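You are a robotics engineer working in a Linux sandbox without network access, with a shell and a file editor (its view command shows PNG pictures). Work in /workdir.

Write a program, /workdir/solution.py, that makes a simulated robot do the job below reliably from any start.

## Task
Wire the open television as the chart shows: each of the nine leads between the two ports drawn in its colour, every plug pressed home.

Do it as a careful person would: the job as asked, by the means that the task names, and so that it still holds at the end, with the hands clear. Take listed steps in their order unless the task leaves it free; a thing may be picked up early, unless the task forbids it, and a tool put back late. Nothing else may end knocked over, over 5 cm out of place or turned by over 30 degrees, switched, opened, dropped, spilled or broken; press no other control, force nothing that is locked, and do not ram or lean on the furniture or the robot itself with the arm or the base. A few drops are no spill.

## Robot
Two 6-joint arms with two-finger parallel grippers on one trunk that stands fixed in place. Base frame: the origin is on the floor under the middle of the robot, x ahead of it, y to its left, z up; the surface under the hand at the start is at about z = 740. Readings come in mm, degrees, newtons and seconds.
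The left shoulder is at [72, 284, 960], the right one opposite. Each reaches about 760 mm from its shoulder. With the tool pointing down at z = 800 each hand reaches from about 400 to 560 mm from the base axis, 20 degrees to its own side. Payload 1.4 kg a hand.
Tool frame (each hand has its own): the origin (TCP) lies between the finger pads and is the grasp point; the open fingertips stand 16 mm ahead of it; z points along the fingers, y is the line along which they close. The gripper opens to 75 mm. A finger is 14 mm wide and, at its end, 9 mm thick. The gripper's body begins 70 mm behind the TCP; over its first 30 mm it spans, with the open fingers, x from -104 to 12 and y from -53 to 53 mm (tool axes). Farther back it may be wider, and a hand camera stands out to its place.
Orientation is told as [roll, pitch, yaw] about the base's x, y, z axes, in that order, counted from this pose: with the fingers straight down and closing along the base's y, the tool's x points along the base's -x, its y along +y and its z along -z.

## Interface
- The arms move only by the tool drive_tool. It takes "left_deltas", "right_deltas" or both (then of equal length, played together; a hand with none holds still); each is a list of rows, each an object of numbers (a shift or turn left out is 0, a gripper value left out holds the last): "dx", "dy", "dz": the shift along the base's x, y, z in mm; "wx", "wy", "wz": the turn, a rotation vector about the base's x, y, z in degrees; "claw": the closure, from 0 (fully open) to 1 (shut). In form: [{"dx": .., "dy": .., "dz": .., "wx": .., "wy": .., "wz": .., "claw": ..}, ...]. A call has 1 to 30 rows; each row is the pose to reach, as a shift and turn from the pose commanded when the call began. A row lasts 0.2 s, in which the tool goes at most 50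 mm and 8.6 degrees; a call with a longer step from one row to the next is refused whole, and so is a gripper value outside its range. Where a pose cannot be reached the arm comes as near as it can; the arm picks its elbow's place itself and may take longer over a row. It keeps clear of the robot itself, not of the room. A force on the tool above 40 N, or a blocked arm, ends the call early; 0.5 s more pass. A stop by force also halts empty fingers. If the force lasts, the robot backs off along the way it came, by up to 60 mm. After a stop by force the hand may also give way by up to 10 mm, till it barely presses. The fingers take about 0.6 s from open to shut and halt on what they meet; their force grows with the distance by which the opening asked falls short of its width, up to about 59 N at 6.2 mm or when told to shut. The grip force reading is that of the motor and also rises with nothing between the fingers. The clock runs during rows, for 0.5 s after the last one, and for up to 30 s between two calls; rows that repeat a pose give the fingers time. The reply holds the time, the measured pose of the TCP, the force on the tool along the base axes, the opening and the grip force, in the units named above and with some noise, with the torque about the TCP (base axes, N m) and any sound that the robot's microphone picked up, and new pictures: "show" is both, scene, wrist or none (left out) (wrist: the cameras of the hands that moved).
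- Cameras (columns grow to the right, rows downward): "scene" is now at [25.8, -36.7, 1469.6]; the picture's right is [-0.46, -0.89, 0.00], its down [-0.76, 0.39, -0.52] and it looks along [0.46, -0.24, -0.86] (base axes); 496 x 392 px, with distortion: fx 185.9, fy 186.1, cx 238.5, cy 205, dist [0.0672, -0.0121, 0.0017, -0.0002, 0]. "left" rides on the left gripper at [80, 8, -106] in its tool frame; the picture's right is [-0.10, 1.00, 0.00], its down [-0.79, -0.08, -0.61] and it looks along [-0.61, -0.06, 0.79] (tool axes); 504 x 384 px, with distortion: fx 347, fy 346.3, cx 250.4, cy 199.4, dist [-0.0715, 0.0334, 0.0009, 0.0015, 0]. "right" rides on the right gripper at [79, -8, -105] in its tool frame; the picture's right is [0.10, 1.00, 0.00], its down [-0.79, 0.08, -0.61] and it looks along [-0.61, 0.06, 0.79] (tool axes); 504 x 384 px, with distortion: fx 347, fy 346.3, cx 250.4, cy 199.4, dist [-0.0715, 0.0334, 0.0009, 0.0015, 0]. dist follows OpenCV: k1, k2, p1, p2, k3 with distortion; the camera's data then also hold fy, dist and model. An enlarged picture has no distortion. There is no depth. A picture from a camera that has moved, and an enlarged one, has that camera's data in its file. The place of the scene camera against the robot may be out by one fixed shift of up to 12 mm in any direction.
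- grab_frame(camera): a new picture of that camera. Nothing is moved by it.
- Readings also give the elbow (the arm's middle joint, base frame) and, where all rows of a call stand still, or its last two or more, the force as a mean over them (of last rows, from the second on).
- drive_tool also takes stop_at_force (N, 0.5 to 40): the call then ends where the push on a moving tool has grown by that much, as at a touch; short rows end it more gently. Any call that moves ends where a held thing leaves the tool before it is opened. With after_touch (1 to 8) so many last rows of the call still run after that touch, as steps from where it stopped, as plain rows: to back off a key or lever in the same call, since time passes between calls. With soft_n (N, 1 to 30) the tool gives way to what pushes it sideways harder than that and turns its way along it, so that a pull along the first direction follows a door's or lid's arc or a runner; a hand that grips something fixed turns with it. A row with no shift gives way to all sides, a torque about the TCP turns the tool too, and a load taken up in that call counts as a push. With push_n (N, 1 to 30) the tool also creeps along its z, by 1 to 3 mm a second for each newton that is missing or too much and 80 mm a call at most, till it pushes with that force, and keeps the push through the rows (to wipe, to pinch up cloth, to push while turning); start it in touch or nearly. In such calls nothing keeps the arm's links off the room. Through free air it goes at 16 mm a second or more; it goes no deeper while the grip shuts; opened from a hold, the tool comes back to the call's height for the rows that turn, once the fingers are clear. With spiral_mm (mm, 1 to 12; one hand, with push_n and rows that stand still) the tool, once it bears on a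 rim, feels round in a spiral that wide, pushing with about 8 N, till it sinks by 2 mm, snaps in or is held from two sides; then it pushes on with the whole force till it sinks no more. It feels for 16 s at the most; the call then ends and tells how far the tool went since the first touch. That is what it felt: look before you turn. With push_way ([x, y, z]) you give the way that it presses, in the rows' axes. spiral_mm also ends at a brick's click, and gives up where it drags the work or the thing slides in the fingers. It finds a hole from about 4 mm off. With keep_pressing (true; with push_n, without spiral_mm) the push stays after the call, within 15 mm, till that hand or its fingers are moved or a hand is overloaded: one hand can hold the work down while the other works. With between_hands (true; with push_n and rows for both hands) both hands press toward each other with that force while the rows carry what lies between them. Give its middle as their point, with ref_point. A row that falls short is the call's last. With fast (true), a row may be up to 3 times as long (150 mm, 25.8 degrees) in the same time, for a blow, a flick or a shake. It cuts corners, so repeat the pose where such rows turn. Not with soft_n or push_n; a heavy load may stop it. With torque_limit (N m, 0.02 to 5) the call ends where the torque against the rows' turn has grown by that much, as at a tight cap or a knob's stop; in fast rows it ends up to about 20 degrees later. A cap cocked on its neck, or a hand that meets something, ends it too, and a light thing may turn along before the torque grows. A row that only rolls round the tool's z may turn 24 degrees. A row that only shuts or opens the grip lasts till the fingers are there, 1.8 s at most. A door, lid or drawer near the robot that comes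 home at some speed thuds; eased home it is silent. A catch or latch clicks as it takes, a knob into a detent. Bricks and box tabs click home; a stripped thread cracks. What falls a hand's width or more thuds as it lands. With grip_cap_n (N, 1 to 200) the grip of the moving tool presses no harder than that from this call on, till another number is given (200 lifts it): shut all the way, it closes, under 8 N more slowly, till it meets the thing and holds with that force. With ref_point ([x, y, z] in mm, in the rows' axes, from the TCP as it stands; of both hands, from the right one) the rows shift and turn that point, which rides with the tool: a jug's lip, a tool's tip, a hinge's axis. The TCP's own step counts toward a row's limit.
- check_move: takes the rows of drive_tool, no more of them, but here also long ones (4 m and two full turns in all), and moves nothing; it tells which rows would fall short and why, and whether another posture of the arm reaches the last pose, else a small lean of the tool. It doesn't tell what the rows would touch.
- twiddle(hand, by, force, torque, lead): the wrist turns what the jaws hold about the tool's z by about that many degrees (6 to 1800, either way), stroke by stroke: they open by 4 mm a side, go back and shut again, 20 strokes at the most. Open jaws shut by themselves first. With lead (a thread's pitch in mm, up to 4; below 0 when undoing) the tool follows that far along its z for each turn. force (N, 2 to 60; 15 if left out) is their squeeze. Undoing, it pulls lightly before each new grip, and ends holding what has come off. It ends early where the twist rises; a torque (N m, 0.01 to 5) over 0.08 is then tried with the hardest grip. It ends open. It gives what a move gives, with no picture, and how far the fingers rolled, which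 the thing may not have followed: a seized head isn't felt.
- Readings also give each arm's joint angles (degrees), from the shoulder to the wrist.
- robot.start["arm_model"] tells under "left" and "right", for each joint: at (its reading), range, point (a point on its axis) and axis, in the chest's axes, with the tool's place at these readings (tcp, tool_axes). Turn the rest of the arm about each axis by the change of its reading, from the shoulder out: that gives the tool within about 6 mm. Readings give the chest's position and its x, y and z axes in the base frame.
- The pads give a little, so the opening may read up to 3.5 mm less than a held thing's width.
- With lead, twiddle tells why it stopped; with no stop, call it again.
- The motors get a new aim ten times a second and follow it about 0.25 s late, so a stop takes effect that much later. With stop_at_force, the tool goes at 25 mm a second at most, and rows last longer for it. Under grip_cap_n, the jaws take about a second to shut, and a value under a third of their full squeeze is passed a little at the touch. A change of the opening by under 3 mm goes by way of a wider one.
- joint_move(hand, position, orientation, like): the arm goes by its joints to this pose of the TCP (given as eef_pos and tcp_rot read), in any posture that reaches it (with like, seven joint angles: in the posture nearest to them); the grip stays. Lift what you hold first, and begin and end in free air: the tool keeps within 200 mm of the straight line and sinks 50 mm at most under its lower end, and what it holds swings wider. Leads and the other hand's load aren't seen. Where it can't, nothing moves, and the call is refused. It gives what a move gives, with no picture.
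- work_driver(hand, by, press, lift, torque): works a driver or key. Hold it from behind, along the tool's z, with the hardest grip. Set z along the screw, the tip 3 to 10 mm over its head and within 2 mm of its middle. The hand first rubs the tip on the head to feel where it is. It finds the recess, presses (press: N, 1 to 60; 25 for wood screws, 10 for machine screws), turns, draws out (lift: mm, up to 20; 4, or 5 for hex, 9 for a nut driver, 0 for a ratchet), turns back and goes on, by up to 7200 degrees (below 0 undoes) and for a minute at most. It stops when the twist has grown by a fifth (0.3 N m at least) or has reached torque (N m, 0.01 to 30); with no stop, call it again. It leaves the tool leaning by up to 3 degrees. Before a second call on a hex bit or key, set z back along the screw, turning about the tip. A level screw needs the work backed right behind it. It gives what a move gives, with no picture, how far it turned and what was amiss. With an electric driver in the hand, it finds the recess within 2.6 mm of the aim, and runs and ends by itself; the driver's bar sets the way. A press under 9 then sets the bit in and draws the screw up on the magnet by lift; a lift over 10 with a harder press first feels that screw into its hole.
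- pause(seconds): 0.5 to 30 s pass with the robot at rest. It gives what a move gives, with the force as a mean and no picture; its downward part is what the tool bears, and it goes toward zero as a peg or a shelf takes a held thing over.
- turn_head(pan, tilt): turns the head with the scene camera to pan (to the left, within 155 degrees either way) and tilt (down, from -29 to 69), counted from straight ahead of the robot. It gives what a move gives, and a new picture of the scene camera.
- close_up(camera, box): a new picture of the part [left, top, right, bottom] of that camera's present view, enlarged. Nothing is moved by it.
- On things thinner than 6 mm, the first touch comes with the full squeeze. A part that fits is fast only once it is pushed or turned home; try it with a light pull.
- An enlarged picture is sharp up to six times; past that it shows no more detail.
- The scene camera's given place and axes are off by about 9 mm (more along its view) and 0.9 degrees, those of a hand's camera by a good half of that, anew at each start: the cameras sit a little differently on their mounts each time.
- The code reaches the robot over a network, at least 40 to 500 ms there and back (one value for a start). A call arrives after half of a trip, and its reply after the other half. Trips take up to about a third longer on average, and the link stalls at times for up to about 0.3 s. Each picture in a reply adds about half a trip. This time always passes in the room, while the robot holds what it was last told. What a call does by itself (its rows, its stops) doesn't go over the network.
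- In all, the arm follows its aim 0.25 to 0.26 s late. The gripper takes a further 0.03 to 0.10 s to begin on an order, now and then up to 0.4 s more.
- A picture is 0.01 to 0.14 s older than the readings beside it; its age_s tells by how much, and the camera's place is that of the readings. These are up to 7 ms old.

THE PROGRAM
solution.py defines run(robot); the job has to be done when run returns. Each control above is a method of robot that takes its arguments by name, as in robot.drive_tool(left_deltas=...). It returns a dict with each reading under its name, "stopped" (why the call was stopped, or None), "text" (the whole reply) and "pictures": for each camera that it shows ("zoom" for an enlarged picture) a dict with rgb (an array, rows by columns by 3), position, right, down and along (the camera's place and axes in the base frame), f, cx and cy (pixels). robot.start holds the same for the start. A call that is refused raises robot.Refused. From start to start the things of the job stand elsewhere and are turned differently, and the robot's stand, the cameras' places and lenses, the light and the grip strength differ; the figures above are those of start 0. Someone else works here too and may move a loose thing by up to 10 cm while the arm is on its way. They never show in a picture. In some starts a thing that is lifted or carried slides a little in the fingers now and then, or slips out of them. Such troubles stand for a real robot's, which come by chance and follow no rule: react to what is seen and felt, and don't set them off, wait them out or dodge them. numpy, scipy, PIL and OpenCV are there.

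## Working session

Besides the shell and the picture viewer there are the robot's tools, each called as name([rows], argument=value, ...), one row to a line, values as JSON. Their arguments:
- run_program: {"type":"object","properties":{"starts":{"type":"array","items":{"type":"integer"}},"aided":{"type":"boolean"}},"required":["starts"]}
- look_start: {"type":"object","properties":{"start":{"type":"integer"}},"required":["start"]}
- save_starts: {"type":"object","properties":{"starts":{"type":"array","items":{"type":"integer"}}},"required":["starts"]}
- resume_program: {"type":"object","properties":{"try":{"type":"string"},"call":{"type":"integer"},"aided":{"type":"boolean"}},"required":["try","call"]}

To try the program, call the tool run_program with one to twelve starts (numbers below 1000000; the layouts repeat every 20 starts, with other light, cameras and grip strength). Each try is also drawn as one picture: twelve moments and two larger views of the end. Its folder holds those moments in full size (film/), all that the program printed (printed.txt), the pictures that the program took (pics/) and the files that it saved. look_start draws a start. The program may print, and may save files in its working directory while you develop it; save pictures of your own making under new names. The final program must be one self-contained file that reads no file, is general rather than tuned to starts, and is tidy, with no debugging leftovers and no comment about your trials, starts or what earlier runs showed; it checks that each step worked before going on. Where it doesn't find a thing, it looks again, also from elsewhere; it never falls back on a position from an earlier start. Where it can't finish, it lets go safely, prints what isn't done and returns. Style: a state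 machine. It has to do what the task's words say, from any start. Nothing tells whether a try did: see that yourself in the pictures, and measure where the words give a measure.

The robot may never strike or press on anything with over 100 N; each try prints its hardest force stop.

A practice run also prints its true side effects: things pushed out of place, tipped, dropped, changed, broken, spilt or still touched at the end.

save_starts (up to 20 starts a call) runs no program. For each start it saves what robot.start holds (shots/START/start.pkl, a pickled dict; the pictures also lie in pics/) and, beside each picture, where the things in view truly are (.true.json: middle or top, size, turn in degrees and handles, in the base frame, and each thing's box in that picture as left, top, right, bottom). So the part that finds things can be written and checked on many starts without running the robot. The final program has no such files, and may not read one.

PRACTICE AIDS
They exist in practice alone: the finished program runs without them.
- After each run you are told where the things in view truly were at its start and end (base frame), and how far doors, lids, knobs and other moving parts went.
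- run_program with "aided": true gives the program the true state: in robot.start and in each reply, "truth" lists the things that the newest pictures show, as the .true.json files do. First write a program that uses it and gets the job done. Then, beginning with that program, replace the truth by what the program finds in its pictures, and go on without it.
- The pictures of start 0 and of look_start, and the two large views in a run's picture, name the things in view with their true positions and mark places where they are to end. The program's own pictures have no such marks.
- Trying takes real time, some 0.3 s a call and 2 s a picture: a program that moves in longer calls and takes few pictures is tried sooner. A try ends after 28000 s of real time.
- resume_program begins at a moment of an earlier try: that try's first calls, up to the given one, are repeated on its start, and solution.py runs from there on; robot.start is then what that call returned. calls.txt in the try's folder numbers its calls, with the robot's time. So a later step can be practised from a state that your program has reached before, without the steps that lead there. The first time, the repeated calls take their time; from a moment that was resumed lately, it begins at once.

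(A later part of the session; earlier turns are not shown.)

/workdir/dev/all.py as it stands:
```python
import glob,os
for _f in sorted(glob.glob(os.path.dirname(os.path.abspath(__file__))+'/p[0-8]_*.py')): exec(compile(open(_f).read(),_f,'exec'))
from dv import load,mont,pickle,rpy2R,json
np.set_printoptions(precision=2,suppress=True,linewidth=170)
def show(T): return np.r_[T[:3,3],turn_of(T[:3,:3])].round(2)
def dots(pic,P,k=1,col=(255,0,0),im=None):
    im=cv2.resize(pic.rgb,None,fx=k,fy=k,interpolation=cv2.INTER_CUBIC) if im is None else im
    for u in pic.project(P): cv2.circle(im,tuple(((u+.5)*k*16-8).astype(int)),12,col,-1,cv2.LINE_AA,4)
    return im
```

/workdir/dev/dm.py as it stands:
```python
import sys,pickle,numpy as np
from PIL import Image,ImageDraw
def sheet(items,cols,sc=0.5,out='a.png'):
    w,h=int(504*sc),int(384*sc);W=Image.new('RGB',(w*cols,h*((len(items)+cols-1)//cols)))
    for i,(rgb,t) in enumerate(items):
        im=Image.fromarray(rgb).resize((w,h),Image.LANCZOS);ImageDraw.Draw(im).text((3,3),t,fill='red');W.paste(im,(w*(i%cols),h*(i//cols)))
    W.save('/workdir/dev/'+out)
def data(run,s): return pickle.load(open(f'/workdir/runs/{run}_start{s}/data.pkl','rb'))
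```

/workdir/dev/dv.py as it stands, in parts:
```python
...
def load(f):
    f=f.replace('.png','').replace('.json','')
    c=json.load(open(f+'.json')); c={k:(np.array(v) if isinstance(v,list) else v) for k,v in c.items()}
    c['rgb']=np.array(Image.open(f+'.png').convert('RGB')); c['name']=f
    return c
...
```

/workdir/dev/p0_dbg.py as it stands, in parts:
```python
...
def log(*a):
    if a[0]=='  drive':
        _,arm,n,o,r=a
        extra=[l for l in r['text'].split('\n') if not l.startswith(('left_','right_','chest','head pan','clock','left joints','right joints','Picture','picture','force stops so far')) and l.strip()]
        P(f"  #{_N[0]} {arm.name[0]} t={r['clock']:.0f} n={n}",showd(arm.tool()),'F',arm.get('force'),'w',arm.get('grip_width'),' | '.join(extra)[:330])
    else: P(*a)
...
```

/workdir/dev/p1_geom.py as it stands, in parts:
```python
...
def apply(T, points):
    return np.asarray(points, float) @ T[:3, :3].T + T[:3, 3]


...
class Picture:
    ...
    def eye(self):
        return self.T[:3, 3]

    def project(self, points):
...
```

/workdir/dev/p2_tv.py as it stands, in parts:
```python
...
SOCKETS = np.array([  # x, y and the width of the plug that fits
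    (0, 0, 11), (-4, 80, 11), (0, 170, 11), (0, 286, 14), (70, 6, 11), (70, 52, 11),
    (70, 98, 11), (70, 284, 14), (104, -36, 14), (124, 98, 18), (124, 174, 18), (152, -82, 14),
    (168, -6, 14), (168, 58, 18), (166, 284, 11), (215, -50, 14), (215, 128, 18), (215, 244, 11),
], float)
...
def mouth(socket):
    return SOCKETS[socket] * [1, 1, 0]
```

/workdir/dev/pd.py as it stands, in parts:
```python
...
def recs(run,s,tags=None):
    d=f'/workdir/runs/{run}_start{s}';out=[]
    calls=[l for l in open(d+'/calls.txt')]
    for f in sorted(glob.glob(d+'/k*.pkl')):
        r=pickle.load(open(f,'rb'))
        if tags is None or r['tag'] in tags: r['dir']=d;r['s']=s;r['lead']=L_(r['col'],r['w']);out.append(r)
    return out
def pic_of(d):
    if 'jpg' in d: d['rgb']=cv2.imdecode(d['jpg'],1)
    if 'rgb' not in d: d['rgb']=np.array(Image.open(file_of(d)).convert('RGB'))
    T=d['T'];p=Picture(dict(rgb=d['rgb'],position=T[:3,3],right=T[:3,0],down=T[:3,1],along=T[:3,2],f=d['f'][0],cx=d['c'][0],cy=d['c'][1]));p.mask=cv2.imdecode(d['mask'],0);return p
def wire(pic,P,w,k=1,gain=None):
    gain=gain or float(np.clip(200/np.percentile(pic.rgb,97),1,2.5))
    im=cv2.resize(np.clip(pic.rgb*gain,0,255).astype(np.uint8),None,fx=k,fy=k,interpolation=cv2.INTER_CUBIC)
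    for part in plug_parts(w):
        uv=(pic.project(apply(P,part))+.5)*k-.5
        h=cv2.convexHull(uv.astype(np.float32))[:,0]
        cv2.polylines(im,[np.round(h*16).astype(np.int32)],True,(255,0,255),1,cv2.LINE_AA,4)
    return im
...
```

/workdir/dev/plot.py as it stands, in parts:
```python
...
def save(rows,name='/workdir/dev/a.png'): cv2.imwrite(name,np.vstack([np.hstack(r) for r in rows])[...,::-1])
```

run_program(starts=[60,63,64,65,67,69,71,73,77,78,79,68], aided=true)

```text
start 60: the program ran to its end; ended at 1952 s after 1002 calls; force stops 0; side effects: tw yellow b is still touched; picture: runs/052_start60/film.png
truly, at the start (base frame, mm): yellow lead middle [388.0, -165.0, 746.0]; yellow plug middle [275.0, -165.0, 748.0], turned -90.0 degrees; yellow plug middle [501.0, -165.0, 748.0], turned -90.0 degrees; blue lead middle [388.0, -200.0, 746.0]; blue plug middle [275.0, -200.0, 748.0], turned -90.0 degrees; blue plug middle [501.0, -200.0, 748.0], turned -90.0 degrees; brown lead middle [388.0, -235.0, 746.0]; brown plug middle [275.0, -235.0, 748.0], turned -90.0 degrees; brown plug middle [501.0, -235.0, 748.0], turned -90.0 degrees; green lead middle [388.0, -270.0, 746.0]; green plug middle [275.0, -270.0, 748.0], turned -90.0 degrees; green plug middle [501.0, -270.0, 748.0], turned -90.0 degrees; white lead middle [388.0, -305.0, 746.0]; white plug middle [275.0, -305.0, 748.0], turned -90.0 degrees; white plug middle [501.0, -305.0, 748.0], turned -90.0 degrees; pink lead middle [388.0, -340.0, 746.0]
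truly, at the end (base frame, mm): yellow lead middle [283.0, 35.0, 870.0]; yellow plug middle [249.0, 60.0, 792.0], turned -89.0 degrees; yellow plug middle [303.0, -32.0, 879.0], turned -151.0 degrees; blue lead middle [432.0, 93.0, 839.0]; blue plug middle [421.0, 41.0, 793.0], turned -87.0 degrees; brown lead middle [272.0, 295.0, 816.0]; brown plug middle [249.0, 265.0, 793.0], turned -87.0 degrees; brown plug middle [319.0, 265.0, 793.0], turned -90.0 degrees; green lead middle [351.0, -268.0, 746.0]; green plug middle [238.0, -267.0, 748.0], turned -91.0 degrees; white lead middle [360.0, 111.0, 829.0]; white plug middle [375.0, 156.0, 793.0], turned -90.0 degrees; white plug middle [377.0, 80.0, 793.0], turned -89.0 degrees; pink lead middle [469.0, 238.0, 808.0]; pink plug middle [415.0, 267.0, 793.0], turned -89.0 degrees; purple lead middle [446.0, -44.0, 847.0]
time cap

start 63: the program ran to its end; ended at 1953 s after 903 calls; force stops 0; side effects: tw yellow b is still touched; picture: runs/052_start63/film.png
truly, at the start (base frame, mm): yellow lead middle [382.0, -165.0, 746.0]; yellow plug middle [269.0, -174.0, 748.0], turned -86.0 degrees; yellow plug middle [494.0, -157.0, 748.0], turned -86.0 degrees; blue lead middle [384.0, -200.0, 746.0]; blue plug middle [272.0, -209.0, 748.0], turned -86.0 degrees; blue plug middle [497.0, -192.0, 748.0], turned -86.0 degrees; brown lead middle [387.0, -235.0, 746.0]; brown plug middle [274.0, -244.0, 748.0], turned -86.0 degrees; brown plug middle [500.0, -227.0, 748.0], turned -86.0 degrees; green lead middle [390.0, -270.0, 746.0]; green plug middle [277.0, -279.0, 748.0], turned -86.0 degrees; green plug middle [502.0, -261.0, 748.0], turned -86.0 degrees; white lead middle [392.0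, -305.0, 746.0]; white plug middle [280.0, -313.0, 748.0], turned -86.0 degrees; white plug middle [505.0, -296.0, 748.0], turned -86.0 degrees; pink lead middle [395.0, -340.0, 746.0]
truly, at the end (base frame, mm): yellow lead middle [324.0, -72.0, 857.0]; yellow plug middle [322.0, -23.0, 783.0], turned -169.0 degrees; yellow plug middle [332.0, -170.0, 858.0], turned 179.0 degrees; blue lead middle [366.0, -321.0, 751.0]; blue plug middle [319.0, -375.0, 754.0], turned -150.0 degrees; green lead middle [348.0, -272.0, 746.0]; green plug middle [236.0, -280.0, 748.0], turned -86.0 degrees; green plug middle [461.0, -263.0, 748.0], turned -86.0 degrees; purple lead middle [471.0, -28.0, 777.0]; purple plug middle [495.0, -121.0, 745.0], turned -15.0 degrees; red lead middle [304.0, 176.0, 844.0]; orange lead middle [361.0, -447.0, 746.0]; orange plug middle [248.0, -455.0, 748.0], turned -86.0 degrees; lead tray middle [334.0, -309.0, 744.0], turned -86.0 degrees; open television middle [368.0, 148.0, 766.0], turned -91.0 degrees; dust blower middle [613.0, -435.0, 799.0], turned 90.0 degrees
time cap

start 64: the program ran to its end; ended at 899 s after 436 calls; force stops 0; side effects: tw set is still touched; tw white lead is still touched; picture: runs/052_start64/film.png
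truly, at the start (base frame, mm): yellow lead middle [350.0, -215.0, 746.0]; yellow plug middle [237.0, -212.0, 748.0], turned -92.0 degrees; yellow plug middle [463.0, -218.0, 748.0], turned -92.0 degrees; blue lead middle [349.0, -250.0, 746.0]; blue plug middle [236.0, -247.0, 748.0], turned -92.0 degrees; blue plug middle [462.0, -253.0, 748.0], turned -92.0 degrees; brown lead middle [348.0, -285.0, 746.0]; brown plug middle [235.0, -282.0, 748.0], turned -92.0 degrees; brown plug middle [461.0, -288.0, 748.0], turned -92.0 degrees; green lead middle [347.0, -320.0, 746.0]; green plug middle [234.0, -317.0, 748.0], turned -92.0 degrees; green plug middle [460.0, -323.0, 748.0], turned -92.0 degrees; white lead middle [346.0, -355.0, 746.0]; white plug middle [233.0, -352.0, 748.0], turned -92.0 degrees; white plug middle [459.0, -358.0, 748.0], turned -92.0 degrees; pink lead middle [345.0, -390.0, 746.0]
truly, at the end (base frame, mm): yellow lead middle [308.0, -215.0, 746.0]; yellow plug middle [195.0, -211.0, 748.0], turned -92.0 degrees; yellow plug middle [421.0, -219.0, 748.0], turned -92.0 degrees; blue lead middle [302.0, -249.0, 746.0]; blue plug middle [190.0, -245.0, 748.0], turned -92.0 degrees; blue plug middle [415.0, -255.0, 748.0], turned -93.0 degrees; brown lead middle [262.0, 261.0, 840.0]; brown plug middle [229.0, 242.0, 792.0], turned -88.0 degrees; brown plug middle [299.0, 241.0, 793.0], turned -90.0 degrees; green lead middle [304.0, -319.0, 746.0]; green plug middle [191.0, -315.0, 748.0], turned -92.0 degrees; green plug middle [417.0, -325.0, 748.0], turned -93.0 degrees; white lead middle [345.0, 100.0, 817.0]; white plug middle [354.0, 132.0, 793.0], turned -89.0 degrees; white plug middle [389.0, 49.0, 787.0], turned 135.0 degrees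; pink lead middle [428.0, 213.0, 803.0]
Stopping: a pose was out of reach.
Not done: the white lead has 1 of its 2 plugs in.
Not done: the blue lead has 0 of its 2 plugs in.
Not done: the red lead has 0 of its 2 plugs in.
Not done: the purple lead has 0 of its 2 plugs in.
Not done: the yellow lead has 0 of its 2 plugs in.
Not done: the orange lead has 0 of its 2 plugs in.
Not done: the green lead has 0 of its 2 plugs in.

start 65: the program ran to its end; ended at 1953 s after 796 calls; force stops 0; side effects: tw yellow b is still touched; picture: runs/052_start65/film.png
truly, at the start (base frame, mm): yellow lead middle [407.0, -176.0, 746.0]; yellow plug middle [294.0, -169.0, 748.0], turned -93.0 degrees; yellow plug middle [520.0, -182.0, 748.0], turned -93.0 degrees; blue lead middle [405.0, -211.0, 746.0]; blue plug middle [292.0, -204.0, 748.0], turned -93.0 degrees; blue plug middle [518.0, -217.0, 748.0], turned -93.0 degrees; brown lead middle [403.0, -245.0, 746.0]; brown plug middle [290.0, -239.0, 748.0], turned -93.0 degrees; brown plug middle [516.0, -252.0, 748.0], turned -93.0 degrees; green lead middle [401.0, -280.0, 746.0]; green plug middle [288.0, -274.0, 748.0], turned -93.0 degrees; green plug middle [514.0, -287.0, 748.0], turned -93.0 degrees; white lead middle [399.0, -315.0, 746.0]; white plug middle [286.0, -309.0, 748.0], turned -93.0 degrees; white plug middle [512.0, -322.0, 748.0], turned -93.0 degrees; pink lead middle [397.0, -350.0, 746.0]
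truly, at the end (base frame, mm): yellow lead middle [372.0, -102.0, 854.0]; yellow plug middle [361.0, -44.0, 782.0], turned -163.0 degrees; yellow plug middle [394.0, -202.0, 858.0], turned -172.0 degrees; blue lead middle [451.0, 142.0, 829.0]; blue plug middle [451.0, 87.0, 792.0], turned -81.0 degrees; brown plug middle [254.0, 290.0, 793.0], turned -80.0 degrees; green lead middle [363.0, -279.0, 746.0]; green plug middle [251.0, -271.0, 748.0], turned -94.0 degrees; green plug middle [476.0, -287.0, 748.0], turned -94.0 degrees; white lead middle [399.0, 164.0, 825.0]; white plug middle [392.0, 195.0, 793.0], turned -82.0 degrees; white plug middle [402.0, 120.0, 793.0], turned -83.0 degrees; purple lead middle [482.0, 8.0, 838.0]; purple plug middle [460.0, 23.0, 792.0], turned -82.0 degrees; purple plug middle [512.0, -14.0, 792.0], turned -82.0 degrees; red lead middle [311.0, 153.0, 844.0]
time cap

start 67: the program ran to its end; ended at 1950 s after 967 calls; force stops 1, the hardest at 43 N; side effects: tw orange b is still touched; picture: runs/052_start67/film.png
truly, at the start (base frame, mm): yellow lead middle [346.0, -215.0, 746.0]; yellow plug middle [233.0, -213.0, 748.0], turned -91.0 degrees; yellow plug middle [459.0, -218.0, 748.0], turned -91.0 degrees; blue lead middle [345.0, -250.0, 746.0]; blue plug middle [232.0, -248.0, 748.0], turned -91.0 degrees; blue plug middle [458.0, -253.0, 748.0], turned -91.0 degrees; brown lead middle [344.0, -285.0, 746.0]; brown plug middle [231.0, -283.0, 748.0], turned -91.0 degrees; brown plug middle [457.0, -288.0, 748.0], turned -91.0 degrees; green lead middle [343.0, -320.0, 746.0]; green plug middle [456.0, -323.0, 748.0], turned -91.0 degrees; white lead middle [343.0, -355.0, 746.0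]; white plug middle [230.0, -353.0, 748.0], turned -91.0 degrees; white plug middle [456.0, -358.0, 748.0], turned -91.0 degrees; pink lead middle [342.0, -390.0, 746.0]; pink plug middle [455.0, -393.0, 748.0], turned -91.0 degrees
truly, at the end (base frame, mm): yellow lead middle [275.0, 16.0, 848.0]; green lead middle [298.0, -329.0, 746.0]; green plug middle [185.0, -323.0, 748.0], turned -93.0 degrees; green plug middle [411.0, -334.0, 748.0], turned -92.0 degrees; white lead middle [343.0, 91.0, 824.0]; purple lead middle [441.0, -42.0, 840.0]; purple plug middle [418.0, -37.0, 792.0], turned -80.0 degrees; red lead middle [265.0, 92.0, 842.0]; orange lead middle [340.0, -165.0, 853.0]; orange plug middle [327.0, -105.0, 782.0], turned -164.0 degrees; orange plug middle [361.0, -266.0, 857.0], turned -171.0 degrees; lead tray middle [281.0, -366.0, 744.0], turned -93.0 degrees; open television middle [335.0, 74.0, 766.0], turned -81.0 degrees; dust blower middle [563.0, -485.0, 799.0], turned 90.0 degrees; wiring chart middle [676.0, -195.0, 873.0], turned -91.0 degrees; dusting brush middle [633.0, -480.0, 805.0], turned 90.0 degrees
time cap

start 69: the program ran to its end; ended at 1950 s after 946 calls; force stops 0; side effects: tw orange a is still touched; tw orange b is still touched; tw purple lead is still touched; tw orange lead is still touched; picture: runs/052_start69/film.png
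truly, at the start (base frame, mm): yellow lead middle [338.0, -165.0, 746.0]; yellow plug middle [225.0, -165.0, 748.0], turned -90.0 degrees; yellow plug middle [451.0, -165.0, 748.0], turned -90.0 degrees; blue lead middle [338.0, -200.0, 746.0]; blue plug middle [225.0, -200.0, 748.0], turned -90.0 degrees; blue plug middle [451.0, -200.0, 748.0], turned -90.0 degrees; brown lead middle [338.0, -235.0, 746.0]; brown plug middle [225.0, -235.0, 748.0], turned -90.0 degrees; brown plug middle [451.0, -235.0, 748.0], turned -90.0 degrees; green lead middle [338.0, -270.0, 746.0]; green plug middle [225.0, -270.0, 748.0], turned -90.0 degrees; green plug middle [451.0, -270.0, 748.0], turned -90.0 degrees; white lead middle [338.0, -305.0, 746.0]; white plug middle [225.0, -305.0, 748.0], turned -90.0 degrees; white plug middle [451.0, -305.0, 748.0], turned -90.0 degrees; pink lead middle [338.0, -340.0, 746.0]
truly, at the end (base frame, mm): yellow lead middle [240.0, 66.0, 844.0]; yellow plug middle [276.0, 37.0, 794.0], turned -88.0 degrees; blue lead middle [383.0, 99.0, 836.0]; blue plug middle [374.0, 46.0, 793.0], turned -87.0 degrees; brown plug middle [199.0, 269.0, 792.0], turned -86.0 degrees; green lead middle [296.0, -272.0, 746.0]; green plug middle [409.0, -271.0, 748.0], turned -90.0 degrees; white lead middle [325.0, 126.0, 829.0]; purple lead middle [400.0, -31.0, 841.0]; purple plug middle [376.0, -18.0, 793.0], turned -88.0 degrees; purple plug middle [424.0, -60.0, 792.0], turned -88.0 degrees; red lead middle [246.0, 142.0, 826.0]; orange lead middle [352.0, -104.0, 834.0]; orange plug middle [312.0, -51.0, 803.0], turned -89.0 degrees; orange plug middle [373.0, -205.0, 841.0], turned -158.0 degrees; open television middle [308.0, 102.0, 766.0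], turned -88.0 degrees
time cap

start 71: the program ran to its end; ended at 1952 s after 940 calls; force stops 1, the hardest at 40 N; side effects: tw yellow b is still touched; tw yellow lead is still touched; picture: runs/052_start71/film.png
truly, at the start (base frame, mm): yellow lead middle [401.0, -225.0, 746.0]; yellow plug middle [289.0, -212.0, 748.0], turned -97.0 degrees; yellow plug middle [513.0, -239.0, 748.0], turned -97.0 degrees; blue lead middle [397.0, -260.0, 746.0]; blue plug middle [285.0, -246.0, 748.0], turned -97.0 degrees; blue plug middle [509.0, -273.0, 748.0], turned -97.0 degrees; brown lead middle [393.0, -295.0, 746.0]; brown plug middle [280.0, -281.0, 748.0], turned -97.0 degrees; brown plug middle [505.0, -308.0, 748.0], turned -97.0 degrees; green lead middle [388.0, -329.0, 746.0]; green plug middle [276.0, -316.0, 748.0], turned -97.0 degrees; green plug middle [501.0, -343.0, 748.0], turned -97.0 degrees; white lead middle [384.0, -364.0, 746.0]; white plug middle [272.0, -351.0, 748.0], turned -97.0 degrees; white plug middle [496.0, -378.0, 748.0], turned -97.0 degrees; pink lead middle [380.0, -399.0, 746.0]
truly, at the end (base frame, mm): yellow lead middle [328.0, 34.0, 836.0]; yellow plug middle [376.0, 4.0, 799.0], turned -90.0 degrees; blue lead middle [480.0, 64.0, 833.0]; blue plug middle [472.0, 10.0, 793.0], turned -88.0 degrees; blue plug middle [518.0, 80.0, 793.0], turned -91.0 degrees; green lead middle [344.0, -329.0, 746.0]; green plug middle [232.0, -313.0, 748.0], turned -98.0 degrees; white lead middle [409.0, 81.0, 830.0]; white plug middle [427.0, 126.0, 793.0], turned -91.0 degrees; white plug middle [427.0, 50.0, 793.0], turned -90.0 degrees; pink lead middle [502.0, 219.0, 807.0]; pink plug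 middle [518.0, 196.0, 793.0], turned -90.0 degrees; purple lead middle [496.0, -59.0, 822.0]; purple plug middle [472.0, -54.0, 792.0], turned -89.0 degrees; purple plug middle [519.0, -98.0, 792.0], turned -91.0 degrees; red lead middle [341.0, 96.0, 845.0]
time cap

start 73: the program ran to its end; ended at 1954 s after 940 calls; force stops 0; side effects: tw yellow a is still touched; tw yellow lead is still touched; picture: runs/052_start73/film.png
truly, at the start (base frame, mm): yellow lead middle [340.0, -167.0, 746.0]; yellow plug middle [227.0, -167.0, 748.0], turned -90.0 degrees; yellow plug middle [453.0, -168.0, 748.0], turned -90.0 degrees; blue lead middle [340.0, -202.0, 746.0]; blue plug middle [227.0, -202.0, 748.0], turned -90.0 degrees; blue plug middle [453.0, -203.0, 748.0], turned -90.0 degrees; brown lead middle [340.0, -237.0, 746.0]; brown plug middle [227.0, -237.0, 748.0], turned -90.0 degrees; brown plug middle [453.0, -238.0, 748.0], turned -90.0 degrees; green lead middle [340.0, -272.0, 746.0]; green plug middle [227.0, -272.0, 748.0], turned -90.0 degrees; green plug middle [453.0, -273.0, 748.0], turned -90.0 degrees; white lead middle [340.0, -307.0, 746.0]; white plug middle [227.0, -307.0, 748.0], turned -90.0 degrees; white plug middle [453.0, -308.0, 748.0], turned -90.0 degrees; pink lead middle [340.0, -342.0, 746.0]
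truly, at the end (base frame, mm): yellow lead middle [278.0, -94.0, 1084.0]; yellow plug middle [277.0, -75.0, 1020.0], turned -175.0 degrees; yellow plug middle [282.0, -119.0, 1037.0], turned -160.0 degrees; blue lead middle [402.0, 94.0, 845.0]; blue plug middle [384.0, 49.0, 793.0], turned -96.0 degrees; blue plug middle [440.0, 112.0, 793.0], turned -97.0 degrees; brown lead middle [284.0, 304.0, 848.0]; brown plug middle [248.0, 297.0, 793.0], turned -97.0 degrees; brown plug middle [317.0, 286.0, 793.0], turned -100.0 degrees; green lead middle [300.0, -269.0, 746.0]; green plug middle [187.0, -269.0, 748.0], turned -90.0 degrees; green plug middle [412.0, -273.0, 748.0], turned -93.0 degrees; white lead middle [300.0, -304.0, 746.0]; white plug middle [187.0, -304.0, 748.0], turned -90.0 degrees; white plug middle [413.0, -307.0, 748.0], turned -93.0 degrees; pink lead middle [440.0, 249.0, 805.0]
time cap

start 77: the program ran to its end; ended at 1950 s after 1047 calls; force stops 0; side effects: tw red b is still touched; tw red lead is still touched; picture: runs/052_start77/film.png
truly, at the start (base frame, mm): yellow lead middle [334.0, -169.0, 746.0]; yellow plug middle [221.0, -174.0, 748.0], turned -87.0 degrees; yellow plug middle [447.0, -165.0, 748.0], turned -87.0 degrees; blue lead middle [336.0, -204.0, 746.0]; blue plug middle [223.0, -209.0, 748.0], turned -87.0 degrees; blue plug middle [448.0, -199.0, 748.0], turned -87.0 degrees; brown lead middle [337.0, -239.0, 746.0]; brown plug middle [224.0, -244.0, 748.0], turned -87.0 degrees; brown plug middle [450.0, -234.0, 748.0], turned -87.0 degrees; green lead middle [339.0, -274.0, 746.0]; green plug middle [226.0, -279.0, 748.0], turned -87.0 degrees; green plug middle [452.0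, -269.0, 748.0], turned -87.0 degrees; white lead middle [340.0, -309.0, 746.0]; white plug middle [227.0, -314.0, 748.0], turned -87.0 degrees; white plug middle [453.0, -304.0, 748.0], turned -87.0 degrees; pink lead middle [342.0, -344.0, 746.0]
truly, at the end (base frame, mm): yellow lead middle [300.0, -177.0, 746.0]; yellow plug middle [413.0, -172.0, 748.0], turned -87.0 degrees; blue lead middle [425.0, 121.0, 835.0]; blue plug middle [418.0, 67.0, 793.0], turned -84.0 degrees; brown lead middle [254.0, 312.0, 818.0]; brown plug middle [231.0, 280.0, 793.0], turned -83.0 degrees; brown plug middle [301.0, 283.0, 793.0], turned -87.0 degrees; green lead middle [303.0, -282.0, 746.0]; green plug middle [190.0, -286.0, 748.0], turned -88.0 degrees; green plug middle [416.0, -278.0, 748.0], turned -88.0 degrees; white lead middle [363.0, 143.0, 829.0]; white plug middle [364.0, 180.0, 794.0], turned -85.0 degrees; white plug middle [371.0, 103.0, 793.0], turned -85.0 degrees; pink lead middle [431.0, 293.0, 801.0]; pink plug middle [397.0, 292.0, 793.0], turned -82.0 degrees; pink plug middle [449.0, 256.0, 793.0], turned -85.0 degrees
time cap

start 78: the program ran to its end; ended at 1951 s after 933 calls; force stops 0; side effects: tw yellow b is still touched; picture: runs/052_start78/film.png
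truly, at the start (base frame, mm): yellow lead middle [347.0, -130.0, 746.0]; yellow plug middle [235.0, -123.0, 748.0], turned -94.0 degrees; yellow plug middle [460.0, -138.0, 748.0], turned -94.0 degrees; blue lead middle [345.0, -165.0, 746.0]; blue plug middle [232.0, -157.0, 748.0], turned -94.0 degrees; blue plug middle [458.0, -173.0, 748.0], turned -94.0 degrees; brown lead middle [343.0, -200.0, 746.0]; brown plug middle [230.0, -192.0, 748.0], turned -94.0 degrees; brown plug middle [455.0, -208.0, 748.0], turned -94.0 degrees; green lead middle [340.0, -235.0, 746.0]; green plug middle [227.0, -227.0, 748.0], turned -94.0 degrees; green plug middle [453.0, -243.0, 748.0], turned -94.0 degrees; white lead middle [338.0, -270.0, 746.0]; white plug middle [225.0, -262.0, 748.0], turned -94.0 degrees; white plug middle [451.0, -277.0, 748.0], turned -94.0 degrees; pink lead middle [335.0, -305.0, 746.0]
truly, at the end (base frame, mm): yellow lead middle [273.0, 106.0, 870.0]; yellow plug middle [236.0, 126.0, 792.0], turned -87.0 degrees; yellow plug middle [299.0, 41.0, 880.0], turned -146.0 degrees; blue lead middle [418.0, 167.0, 841.0]; blue plug middle [409.0, 116.0, 793.0], turned -85.0 degrees; brown lead middle [260.0, 353.0, 798.0]; brown plug middle [227.0, 333.0, 793.0], turned -84.0 degrees; brown plug middle [297.0, 335.0, 793.0], turned -86.0 degrees; green lead middle [296.0, -220.0, 746.0]; green plug middle [409.0, -227.0, 748.0], turned -94.0 degrees; white lead middle [350.0, 184.0, 818.0]; white plug middle [358.0, 229.0, 793.0], turned -87.0 degrees; white plug middle [363.0, 153.0, 793.0], turned -88.0 degrees; pink lead middle [415.0, 344.0, 838.0]; pink plug middle [392.0, 341.0, 793.0], turned -84.0 degrees; pink plug middle [444.0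, 304.0, 793.0], turned -88.0 degrees
time cap

start 79: the program ran to its end; ended at 1950 s after 971 calls; force stops 0; side effects: tw yellow b is still touched; tw yellow lead is still touched; picture: runs/052_start79/film.png
truly, at the start (base frame, mm): yellow lead middle [338.0, -115.0, 746.0]; yellow plug middle [225.0, -115.0, 748.0], turned -90.0 degrees; yellow plug middle [451.0, -115.0, 748.0], turned -90.0 degrees; blue lead middle [338.0, -150.0, 746.0]; blue plug middle [225.0, -150.0, 748.0], turned -90.0 degrees; blue plug middle [451.0, -150.0, 748.0], turned -90.0 degrees; brown lead middle [338.0, -185.0, 746.0]; brown plug middle [225.0, -185.0, 748.0], turned -90.0 degrees; brown plug middle [451.0, -185.0, 748.0], turned -90.0 degrees; green lead middle [338.0, -220.0, 746.0]; green plug middle [225.0, -220.0, 748.0], turned -90.0 degrees; green plug middle [451.0, -220.0, 748.0], turned -90.0 degrees; white lead middle [338.0, -255.0, 746.0]; white plug middle [225.0, -255.0, 748.0], turned -90.0 degrees; white plug middle [451.0, -255.0, 748.0], turned -90.0 degrees; pink lead middle [338.0, -290.0, 746.0]
truly, at the end (base frame, mm): yellow lead middle [266.0, 130.0, 830.0]; yellow plug middle [228.0, 121.0, 793.0], turned -87.0 degrees; yellow plug middle [302.0, 94.0, 818.0], turned -88.0 degrees; blue lead middle [408.0, 159.0, 834.0]; blue plug middle [400.0, 106.0, 793.0], turned -86.0 degrees; brown lead middle [254.0, 351.0, 836.0]; brown plug middle [224.0, 327.0, 793.0], turned -86.0 degrees; brown plug middle [294.0, 328.0, 793.0], turned -89.0 degrees; green lead middle [295.0, -223.0, 746.0]; green plug middle [408.0, -223.0, 748.0], turned -89.0 degrees; white lead middle [340.0, 180.0, 831.0]; white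 plug middle [352.0, 220.0, 793.0], turned -89.0 degrees; pink lead middle [433.0, 334.0, 810.0]; pink plug middle [390.0, 332.0, 793.0], turned -84.0 degrees; pink plug middle [440.0, 293.0, 793.0], turned -91.0 degrees; purple plug middle [403.0, 42.0, 792.0], turned -87.0 degrees
time cap

start 68: the program ran to its end; ended at 38 s after 17 calls; force stops 0; side effects: none; picture: runs/052_start68/film.png
truly, at the start (base frame, mm): yellow lead middle [453.0, 223.0, 746.0]; yellow plug middle [376.0, 140.0, 748.0], turned -43.0 degrees; yellow plug middle [531.0, 305.0, 748.0], turned -43.0 degrees; blue lead middle [479.0, 199.0, 746.0]; blue plug middle [401.0, 116.0, 748.0], turned -43.0 degrees; blue plug middle [556.0, 281.0, 748.0], turned -43.0 degrees; brown lead middle [504.0, 175.0, 746.0]; brown plug middle [427.0, 92.0, 748.0], turned -43.0 degrees; brown plug middle [582.0, 257.0, 748.0], turned -43.0 degrees; green lead middle [530.0, 151.0, 746.0]; green plug middle [453.0, 68.0, 748.0], turned -43.0 degrees; green plug middle [607.0, 233.0, 748.0], turned -43.0 degrees; white lead middle [555.0, 127.0, 746.0]; white plug middle [478.0, 44.0, 748.0], turned -43.0 degrees; white plug middle [633.0, 209.0, 748.0], turned -43.0 degrees; pink lead middle [581.0, 103.0, 746.0]
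truly, at the end (base frame, mm): yellow lead middle [457.0, 220.0, 746.0]; yellow plug middle [379.0, 138.0, 748.0], turned -44.0 degrees; yellow plug middle [535.0, 301.0, 748.0], turned -44.0 degrees; blue lead middle [482.0, 195.0, 746.0]; blue plug middle [404.0, 114.0, 748.0], turned -44.0 degrees; blue plug middle [560.0, 277.0, 748.0], turned -44.0 degrees; brown lead middle [507.0, 171.0, 746.0]; brown plug middle [429.0, 89.0, 748.0], turned -44.0 degrees; brown plug middle [585.0, 253.0, 748.0], turned -44.0 degrees; green lead middle [532.0, 147.0, 746.0]; green plug middle [454.0, 65.0, 748.0], turned -44.0 degrees; green plug middle [610.0, 228.0, 748.0], turned -44.0 degrees; white lead middle [557.0, 122.0, 746.0]; white plug middle [479.0, 41.0, 748.0], turned -44.0 degrees; white plug middle [635.0, 204.0, 748.0], turned -44.0 degrees; pink lead middle [582.0, 98.0, 746.0]
60 [119.  52.   8.] [-7.7  8.  -1. ]
110 [113.  32.   8.] [-10.3  13.    1.2]
160 [116. -84.   9.] [-1.6 -0.7  0.4]
[270.7 271.2 772.8  -1.7   0.2  41.7] [283.9 246.8 773.2  -1.8   0.2  41. ]
```

```bash
cd /workdir/dev; cat > sm.py <<'EOF'
import glob,re,sys,collections
T=collections.defaultdict(list)
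for d in sorted(glob.glob(f'/workdir/runs/{sys.argv[1]}_start*')):
    s=d.split('start')[-1];o=[];last=None;n=0;col=None
    for l in open(d+'/log.txt'):
        m=re.match(r'  #(\d+)',l)
        if m: n=int(m[1])
        if l.startswith('STATE'):
            _,st,col,t=l.split();t=float(t)
            if last: T[last[0]].append(t-last[1])
            last=st,t
        if l.startswith('drawn'): o.append('d'+l.split()[1].split('.')[0])
        if l.startswith('SEATED'): o.append(col[:3]+l.split()[2])
        if 'MISS' in l: o.append('m')
        if l.startswith('SETBACK'):
            w=l.split();o.append(f"[{col[:3]} {w[1]} #{n} {' '.join(w[2:]).replace('its plug ','').replace('the fingers ','')[:26]}]")
    print(s,' '.join(o))
print({k:(len(v),round(sorted(v)[len(v)//2]),round(sum(v))) for k,v in T.items()})
EOF
python sm.py 052
```

```text
60 d0 d12 d31 d34 d37 d37 pin14 m m m m m m m [pin insert #295 didn't go in] [pin give #301 is out of reach] [pin give #310 isn't where it should be] [pin give #321 isn't where it should be] [pin give #334 is out of reach] [pin give #348 is out of reach] bro3 bro7 [whi pick #464 a pose was out of reach] [whi pick #473 a pose was out of reach] whi10 [whi hand_over #548 isn't where it should be] whi9 blu13 m blu16 m red2 red6 pur12 pur15 m m m yel1
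63 d0 d30 d40 pin14 pin17 bro3 m [bro insert #230 didn't go in] [bro give #247 missed its tongue] m m m bro7 whi10 whi9 blu13 blu16 red2 red6 pur12 [pur hand_over #697 pop] [pur resume #703 a move was stopped (stoppe] [pur pick #717 isn't where it was seen] [pur out #722 blue 13 0.0] [blu take #769 isn't where it should be] [blu take #786 isn't where it should be] [blu take #803 isn't where it should be] [blu take #820 isn't where it should be] [blu take #837 isn't where it should be] [blu take #854 isn't where it should be]
64 d0 d32 d44 pin14 m pin17 bro3 m bro7 m whi10 m m m m [whi insert #411 a pose was out of reach] [whi recover #414 a pose was out of reach] [whi recover #417 a pose was out of reach] [whi recover #420 a pose was out of reach] [whi recover #423 a pose was out of reach] [whi recover #426 a pose was out of reach] [whi recover #429 a pose was out of reach] [whi recover #432 a pose was out of reach] [whi recover #435 a pose was out of reach]
65 d0 d13 d22 d30 d38 [pin take #97 the left hand doesn't see ] m pin14 pin17 bro3 bro7 m whi10 whi9 [blu take #441 isn't where it should be] blu13 m blu16 m red2 red6 m pur12 pur15
67 d0 d25 d35 d45 pin14 m m m pin17 bro3 bro7 [whi take #334 isn't where it should be] m m m whi10 [whi insert #445 a pose was out of reach] [whi give #456 a move was stopped (stoppe] m whi9 blu13 blu16 red2 red6 pur12 m pur15 yel1 yel5
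68 
69 d0 d27 d42 m pin14 pin17 [bro take #182 a pose was out of reach] [bro take #195 a pose was out of reach] [bro take #210 a pose was out of reach] m bro3 bro7 m m m whi10 whi9 m blu13 blu16 red2 red6 m pur12 pur15 yel1 m m yel5
71 d0 d29 d43 pin14 m m m pin17 bro3 [bro insert #281 a pose was out of reach] [bro give #291 a move was stopped (stoppe] bro7 whi10 whi9 blu13 blu16 red2 m m red6 m pur12 pur15 yel1 m m m
73 d0 d24 d34 d34 d34 d37 pin14 [pin hand_over #177 missed its plug] m pin17 bro3 m bro7 [whi pick #345 isn't where it was seen] [whi pick #357 isn't where it was seen] [whi pick #372 isn't where it was seen] blu13 blu16 red2 m red6 m pur12 pur15 yel1 yel5 ora8 m ora11 [ora out #902 yellow 5 0.65] [yel give #935 missed its tongue]
77 d0 d24 d35 d35 d35 d35 pin14 m m m pin17 bro3 [bro insert #331 a pose was out of reach] [bro give #349 missed its tongue] [bro give #368 missed its tongue] m bro7 whi10 [whi hand_over #505 isn't where it should be] m m m m m m m [whi insert #612 didn't go in] [whi hand_over #641 isn't where it should be] whi9 blu13 m blu16 red2 m m m m m m m [red insert #972 didn't go in] [red give #991 missed its tongue] [red give #998 a pose was out of reach]
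78 d0 d30 d45 pin14 [pin hand_over #116 isn't where it should be] m m m pin17 bro3 bro7 whi10 [whi insert #403 a pose was out of reach] [whi hand_over #432 isn't where it should be] [whi hand_over #452 missed its plug] [whi hand_over #471 missed its plug] [whi hand_over #485 isn't where it should be] m whi9 blu13 blu16 red2 m red6 pur12 pur15 yel1
79 d0 d24 d34 d43 m pin14 m m pin17 bro3 m bro7 whi10 whi9 blu13 blu16 [red take #540 missed its plug] [red take #560 isn't where it should be] m m m m m m m [red insert #702 didn't go in] [red take #722 isn't where it should be] [red take #743 isn't where it should be] [red take #762 isn't where it should be] pur12 pur15 m yel1
{'survey': (12, 11, 127), 'draw_tray': (46, 50, 1877), 'choose': (81, 6, 589), 'find': (79, 3, 209), 'pick': (79, 38, 2850), 'stand': (90, 12, 1133), 'take': (87, 36, 2976), 'carry': (70, 8, 578), 'insert': (138, 33, 5651), 'hand_over': (82, 27, 2204), 'carry_on': (72, 13, 925), 'recover': (63, 4, 211), 'give': (21, 31, 592), 'give_up': (3, 14, 32), 'resume': (34, 8, 184), 'unplug': (2, 31, 61)}
```

```bash
cd /workdir/dev; cat > ms.py <<'EOF'
import glob,re,sys
# per insertion: socket, alpha, list of tries
for d in sorted(glob.glob(f'/workdir/runs/{sys.argv[1]}_start*')):
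    s=d.split('start')[-1];st=None;buf=[]
    for l in list(open(d+'/log.txt'))+['STATE x x 0']:
        if l.startswith('STATE'):
            if st=='insert' and any('MISS' in b for b in buf):
                o=[];a=sh=sl=None
                for b in buf:
                    m=re.match(r'held (\d+) a (\S+) grip \[(.*?)\].*sh (\S+)',b)
                    if m: n=m[1];a=float(m[2]);sh=m[4];g=[float(v) for v in m[3].split()]
                    m=re.match(r'slot \d+ .* sh (\S+)',b)
                    if m: sl=m[1]
                    if b.startswith('land'): ld=re.sub(r'\s+',' ',b[5:])
                    if b.startswith('MISS'): o.append(f"#{n} a{a:.0f} g{g[0]:.0f},{g[2]:.0f} {sh}/{sl} t{float(b.split()[2]):.1f} z{float(b.replace(']','').split()[-1]):.1f}")
                    if b.startswith('SEATED'): o.append(f"OK{b.split()[2]} a{a:.0f} g{g[0]:.0f},{g[2]:.0f} {sh}")
                if len(o)>2: print(s,col[:3],' | '.join(o[:3]+o[3:][-1:]))
            _,st,col,t=l.split();buf=[]
        else: buf.append(l.strip())
EOF
python ms.py 052; python ms.py 046 | wc -l; for r in 046 052; do echo $r $(cat ../runs/${r}_*/log.txt | grep -c MISS) $(cat ../runs/${r}_*/log.txt | grep -c SEATED); done; grep -h -B1 "SETBACK insert a pose" ../runs/052_*/log.txt | cut -c1-260
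```

```text
60 pin #190 a-10 g2,14 0.62/0.67 t-6.5 z-3.2 | #205 a-9 g4,10 0.7/0.14 t-2.0 z0.4 | #221 a-9 g5,8 0.64/0.18 t-0.3 z-4.3 | #287 a-10 g5,7 0.65/0.22 t-0.8 z1.4
60 yel #956 a13 g-4,12 0.6/0.88 t-4.5 z-0.6 | #970 a9 g-0,8 0.6/0.97 t-2.1 z0.3 | #981 a8 g1,6 0.57/0.93 t-0.2 z-0.1 | OK1 a11 g0,6 0.51
63 bro #297 a16 g0,13 0.59/1.0 t-3.0 z0.1 | #306 a18 g2,9 0.57/0.65 t0.2 z0.1 | #315 a21 g2,9 0.43/1.0 t-0.1 z0.2 | OK7 a18 g3,9 0.43
64 whi #356 a27 g0,12 0.32/0.62 t-1.2 z-11.0 | #371 a27 g2,10 0.21/0.5 t-7.2 z-6.0 | #381 a27 g3,5 0.18/0.98 t-8.1 z-6.0 | #391 a27 g6,2 0.15/0.62 t-5.6 z-2.7
67 pin #149 a22 g1,13 0.48/1.0 t-3.9 z-0.6 | #159 a24 g2,8 0.75/1.0 t-0.2 z0.5 | #169 a24 g2,8 0.67/0.71 t0.6 z-0.0 | OK17 a25 g2,9 0.74
67 whi #372 a25 g-2,15 0.66/1.0 t-5.2 z-1.6 | #383 a23 g0,11 0.68/1.0 t-3.1 z0.1 | #394 a21 g3,7 0.51/1.0 t-0.9 z0.2 | OK10 a23 g3,6 0.68
69 whi #370 a16 g-1,12 0.34/1.0 t-2.1 z0.1 | #381 a17 g0,10 0.42/0.86 t-0.3 z-0.0 | #396 a15 g0,9 0.48/0.86 t-0.3 z0.3 | OK10 a18 g1,9 0.62
69 yel #868 a6 g-2,12 0.74/1.0 t-5.7 z-6.4 | #879 a5 g1,8 0.82/1.0 t-5.4 z-1.0 | OK5 a4 g4,4 0.79
71 pin #135 a21 g-0,14 0.48/0.63 t-2.0 z0.3 | #148 a25 g1,11 0.48/0.56 t0.4 z0.3 | #161 a24 g1,12 0.58/0.97 t-0.7 z0.7 | OK17 a24 g1,11 0.57
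71 red #647 a20 g0,12 0.87/0.89 t-2.7 z-0.0 | #661 a24 g2,9 0.58/0.69 t0.3 z0.4 | OK6 a20 g2,9 0.7
71 yel #897 a29 g-2,13 0.74/0.69 t0.3 z0.1 | #912 a32 g-2,13 0.64/1.0 t0.1 z0.3 | #923 a31 g-2,14 0.8/0.69 t-0.0 z-0.1
77 pin #194 a21 g1,13 0.43/0.78 t1.4 z-0.1 | #208 a27 g0,15 0.58/0.69 t-0.5 z0.3 | #218 a29 g1,14 0.59/0.69 t-0.3 z0.4 | OK17 a31 g1,14 0.52
77 whi #537 a28 g0,13 0.46/1.0 t-8.0 z-8.3 | #548 a32 g3,8 0.51/1.0 t-5.0 z-2.4 | #558 a27 g4,3 0.79/1.0 t-2.1 z-4.1 | #606 a26 g6,0 0.75/1.0 t0.1 z0.1
77 red #878 a15 g0,13 0.43/0.97 t-2.9 z-0.0 | #892 a10 g2,9 0.53/0.78 t1.2 z0.2 | #906 a6 g1,10 0.53/0.75 t0.9 z0.1 | #962 a3 g-0,13 0.63/0.68 t1.3 z0.4
78 pin #150 a16 g0,12 0.55/0.91 t-3.6 z0.0 | #162 a18 g2,8 0.6/1.0 t-0.3 z0.4 | #177 a19 g3,8 0.58/1.0 t-0.1 z0.3 | OK17 a19 g2,7 0.51
79 pin #160 a27 g0,14 0.61/1.0 t-2.4 z-6.8 | #174 a29 g2,11 0.82/1.0 t-0.2 z-0.2 | OK17 a21 g2,11 0.75
79 red #604 a-11 g3,14 0.66/0.0 t0.1 z-5.9 | #620 a-8 g3,14 0.65/0.21 t-4.8 z-0.8 | #636 a-10 g5,9 0.76/0.0 t-4.8 z-2.9 | #691 a-12 g10,-3 0.84/0.41 t0.7 z0.6
10
046 67 101
052 95 128
  #411 l t=879 n=5 [133.  101.1   4.8   0.5 -39.9   0. ] F [ 1.3  1.3 15.5] w 1.8 left hand out of reach, approached as far as the arm can: row 2 (row 2: the arm would meet the robot's body; short by 16.0 mm and 3.0 degrees)
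SETBACK insert a pose was out of reach
--
  #445 l t=930 n=5 [113.   99.3  20.3   0.9 -31.8  -0.6] F [-1.1  0.6 16.4] w 16.7 left hand out of reach, approached as far as the arm can: row 1 (row 1: the arm would meet the robot's body; short by 9.0 mm and 2.0 degrees)
SETBACK insert a pose was out of reach
--
  #281 l t=627 n=7 [ 61.3 282.   24.9   0.6 -45.5  -0.2] F [-2.1  1.  12.9] w 12.8 left hand out of reach, approached as far as the arm can: row 4 (row 4: the arm would meet the robot's body; short by 11.0 mm and 2.0 degrees)
SETBACK insert a pose was out of reach
--
  #331 l t=711 n=7 [ 61.5 284.5  29.    0.2 -32.3  -0.4] F [-0.6  0.5 -0.2] w 12.6 left hand out of reach, approached as far as the arm can: row 1 (row 1: the arm would meet the robot's body; short by 25.0 mm and 2.0 degrees)
SETBACK insert a pose was out of reach
--
  #403 l t=880 n=5 [118.7  97.   21.7  -0.1 -30.2  -0.3] F [ 0.5 -0.4 15.6] w 16.8 left hand out of reach, approached as far as the arm can: row 1 (row 1: the arm would meet the robot's body; short by 10.0 mm and 2.0 degrees)
SETBACK insert a pose was out of reach
```

```bash
cd /workdir/dev; grep -l spiral e*.py | tr '\n' ' '; cat > mv.py <<'EOF'
from pd import *
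import sys
def near(run,s,n,tag):
    d=f'/workdir/runs/{run}_start{s}';fs=sorted(f for f in glob.glob(d+f'/k*{tag}.pkl') if int(f.split('/k')[-1][:4])>=n)
    r=pickle.load(open(fs[0],'rb'));r['dir']=d;return r
def crop(r,im,k=1):
    pic=pic_of(r);c=pic.project(mouth(r['socket'])+[0,0,5]).astype(int)
    im=cv2.copyMakeBorder(im,200,200,200,200,cv2.BORDER_CONSTANT);return im[c[1]+200-150:c[1]+200+110,c[0]+200-130:c[0]+200+130]
def slotwire(pic,im,socket,T=np.eye(4)):
    x,y,w=SOCKETS[socket];P=apply(T,np.array([[x-2.8,y-w/2+1.2,0],[x+2.8,y-w/2+1.2,0],[x+2.8,y+w/2-1.2,0],[x-2.8,y+w/2-1.2,0]]))
    cv2.polylines(im,[np.round(pic.project(P)*16).astype(np.int32)],True,(0,255,255),1,cv2.LINE_AA,4);return im
it=[]
for a in sys.argv[2:]:
    s,n=map(int,a.split(':'))
    r=near(sys.argv[1],s,n,'slot');pic=pic_of(r);it.append((crop(r,slotwire(pic,wire(pic,r['guess'],r['w']),r['socket'],r['P'])),f"{s} {r['n']} slot"))
    r=near(sys.argv[1],s,n,'miss');pic=pic_of(r);it.append((crop(r,slotwire(pic,wire(pic,r['P'],r['w']),r['socket'])),f"{s} {r['n']} miss"))
ims=[]
for im,t in it: im=im.copy();cv2.putText(im,t,(3,14),0,0.5,(255,255,0));ims.append(im)
while len(ims)%6: ims.append(0*ims[0])
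Image.fromarray(np.vstack([np.hstack(ims[i:i+6]) for i in range(0,len(ims),6)])).save('a.png')
EOF
python mv.py 052 63:297 63:306 67:159 67:394 69:381 71:148 71:661 71:897 77:208 77:892 78:162 60:981
```

```text
e12.py e14.py e26.py 
```

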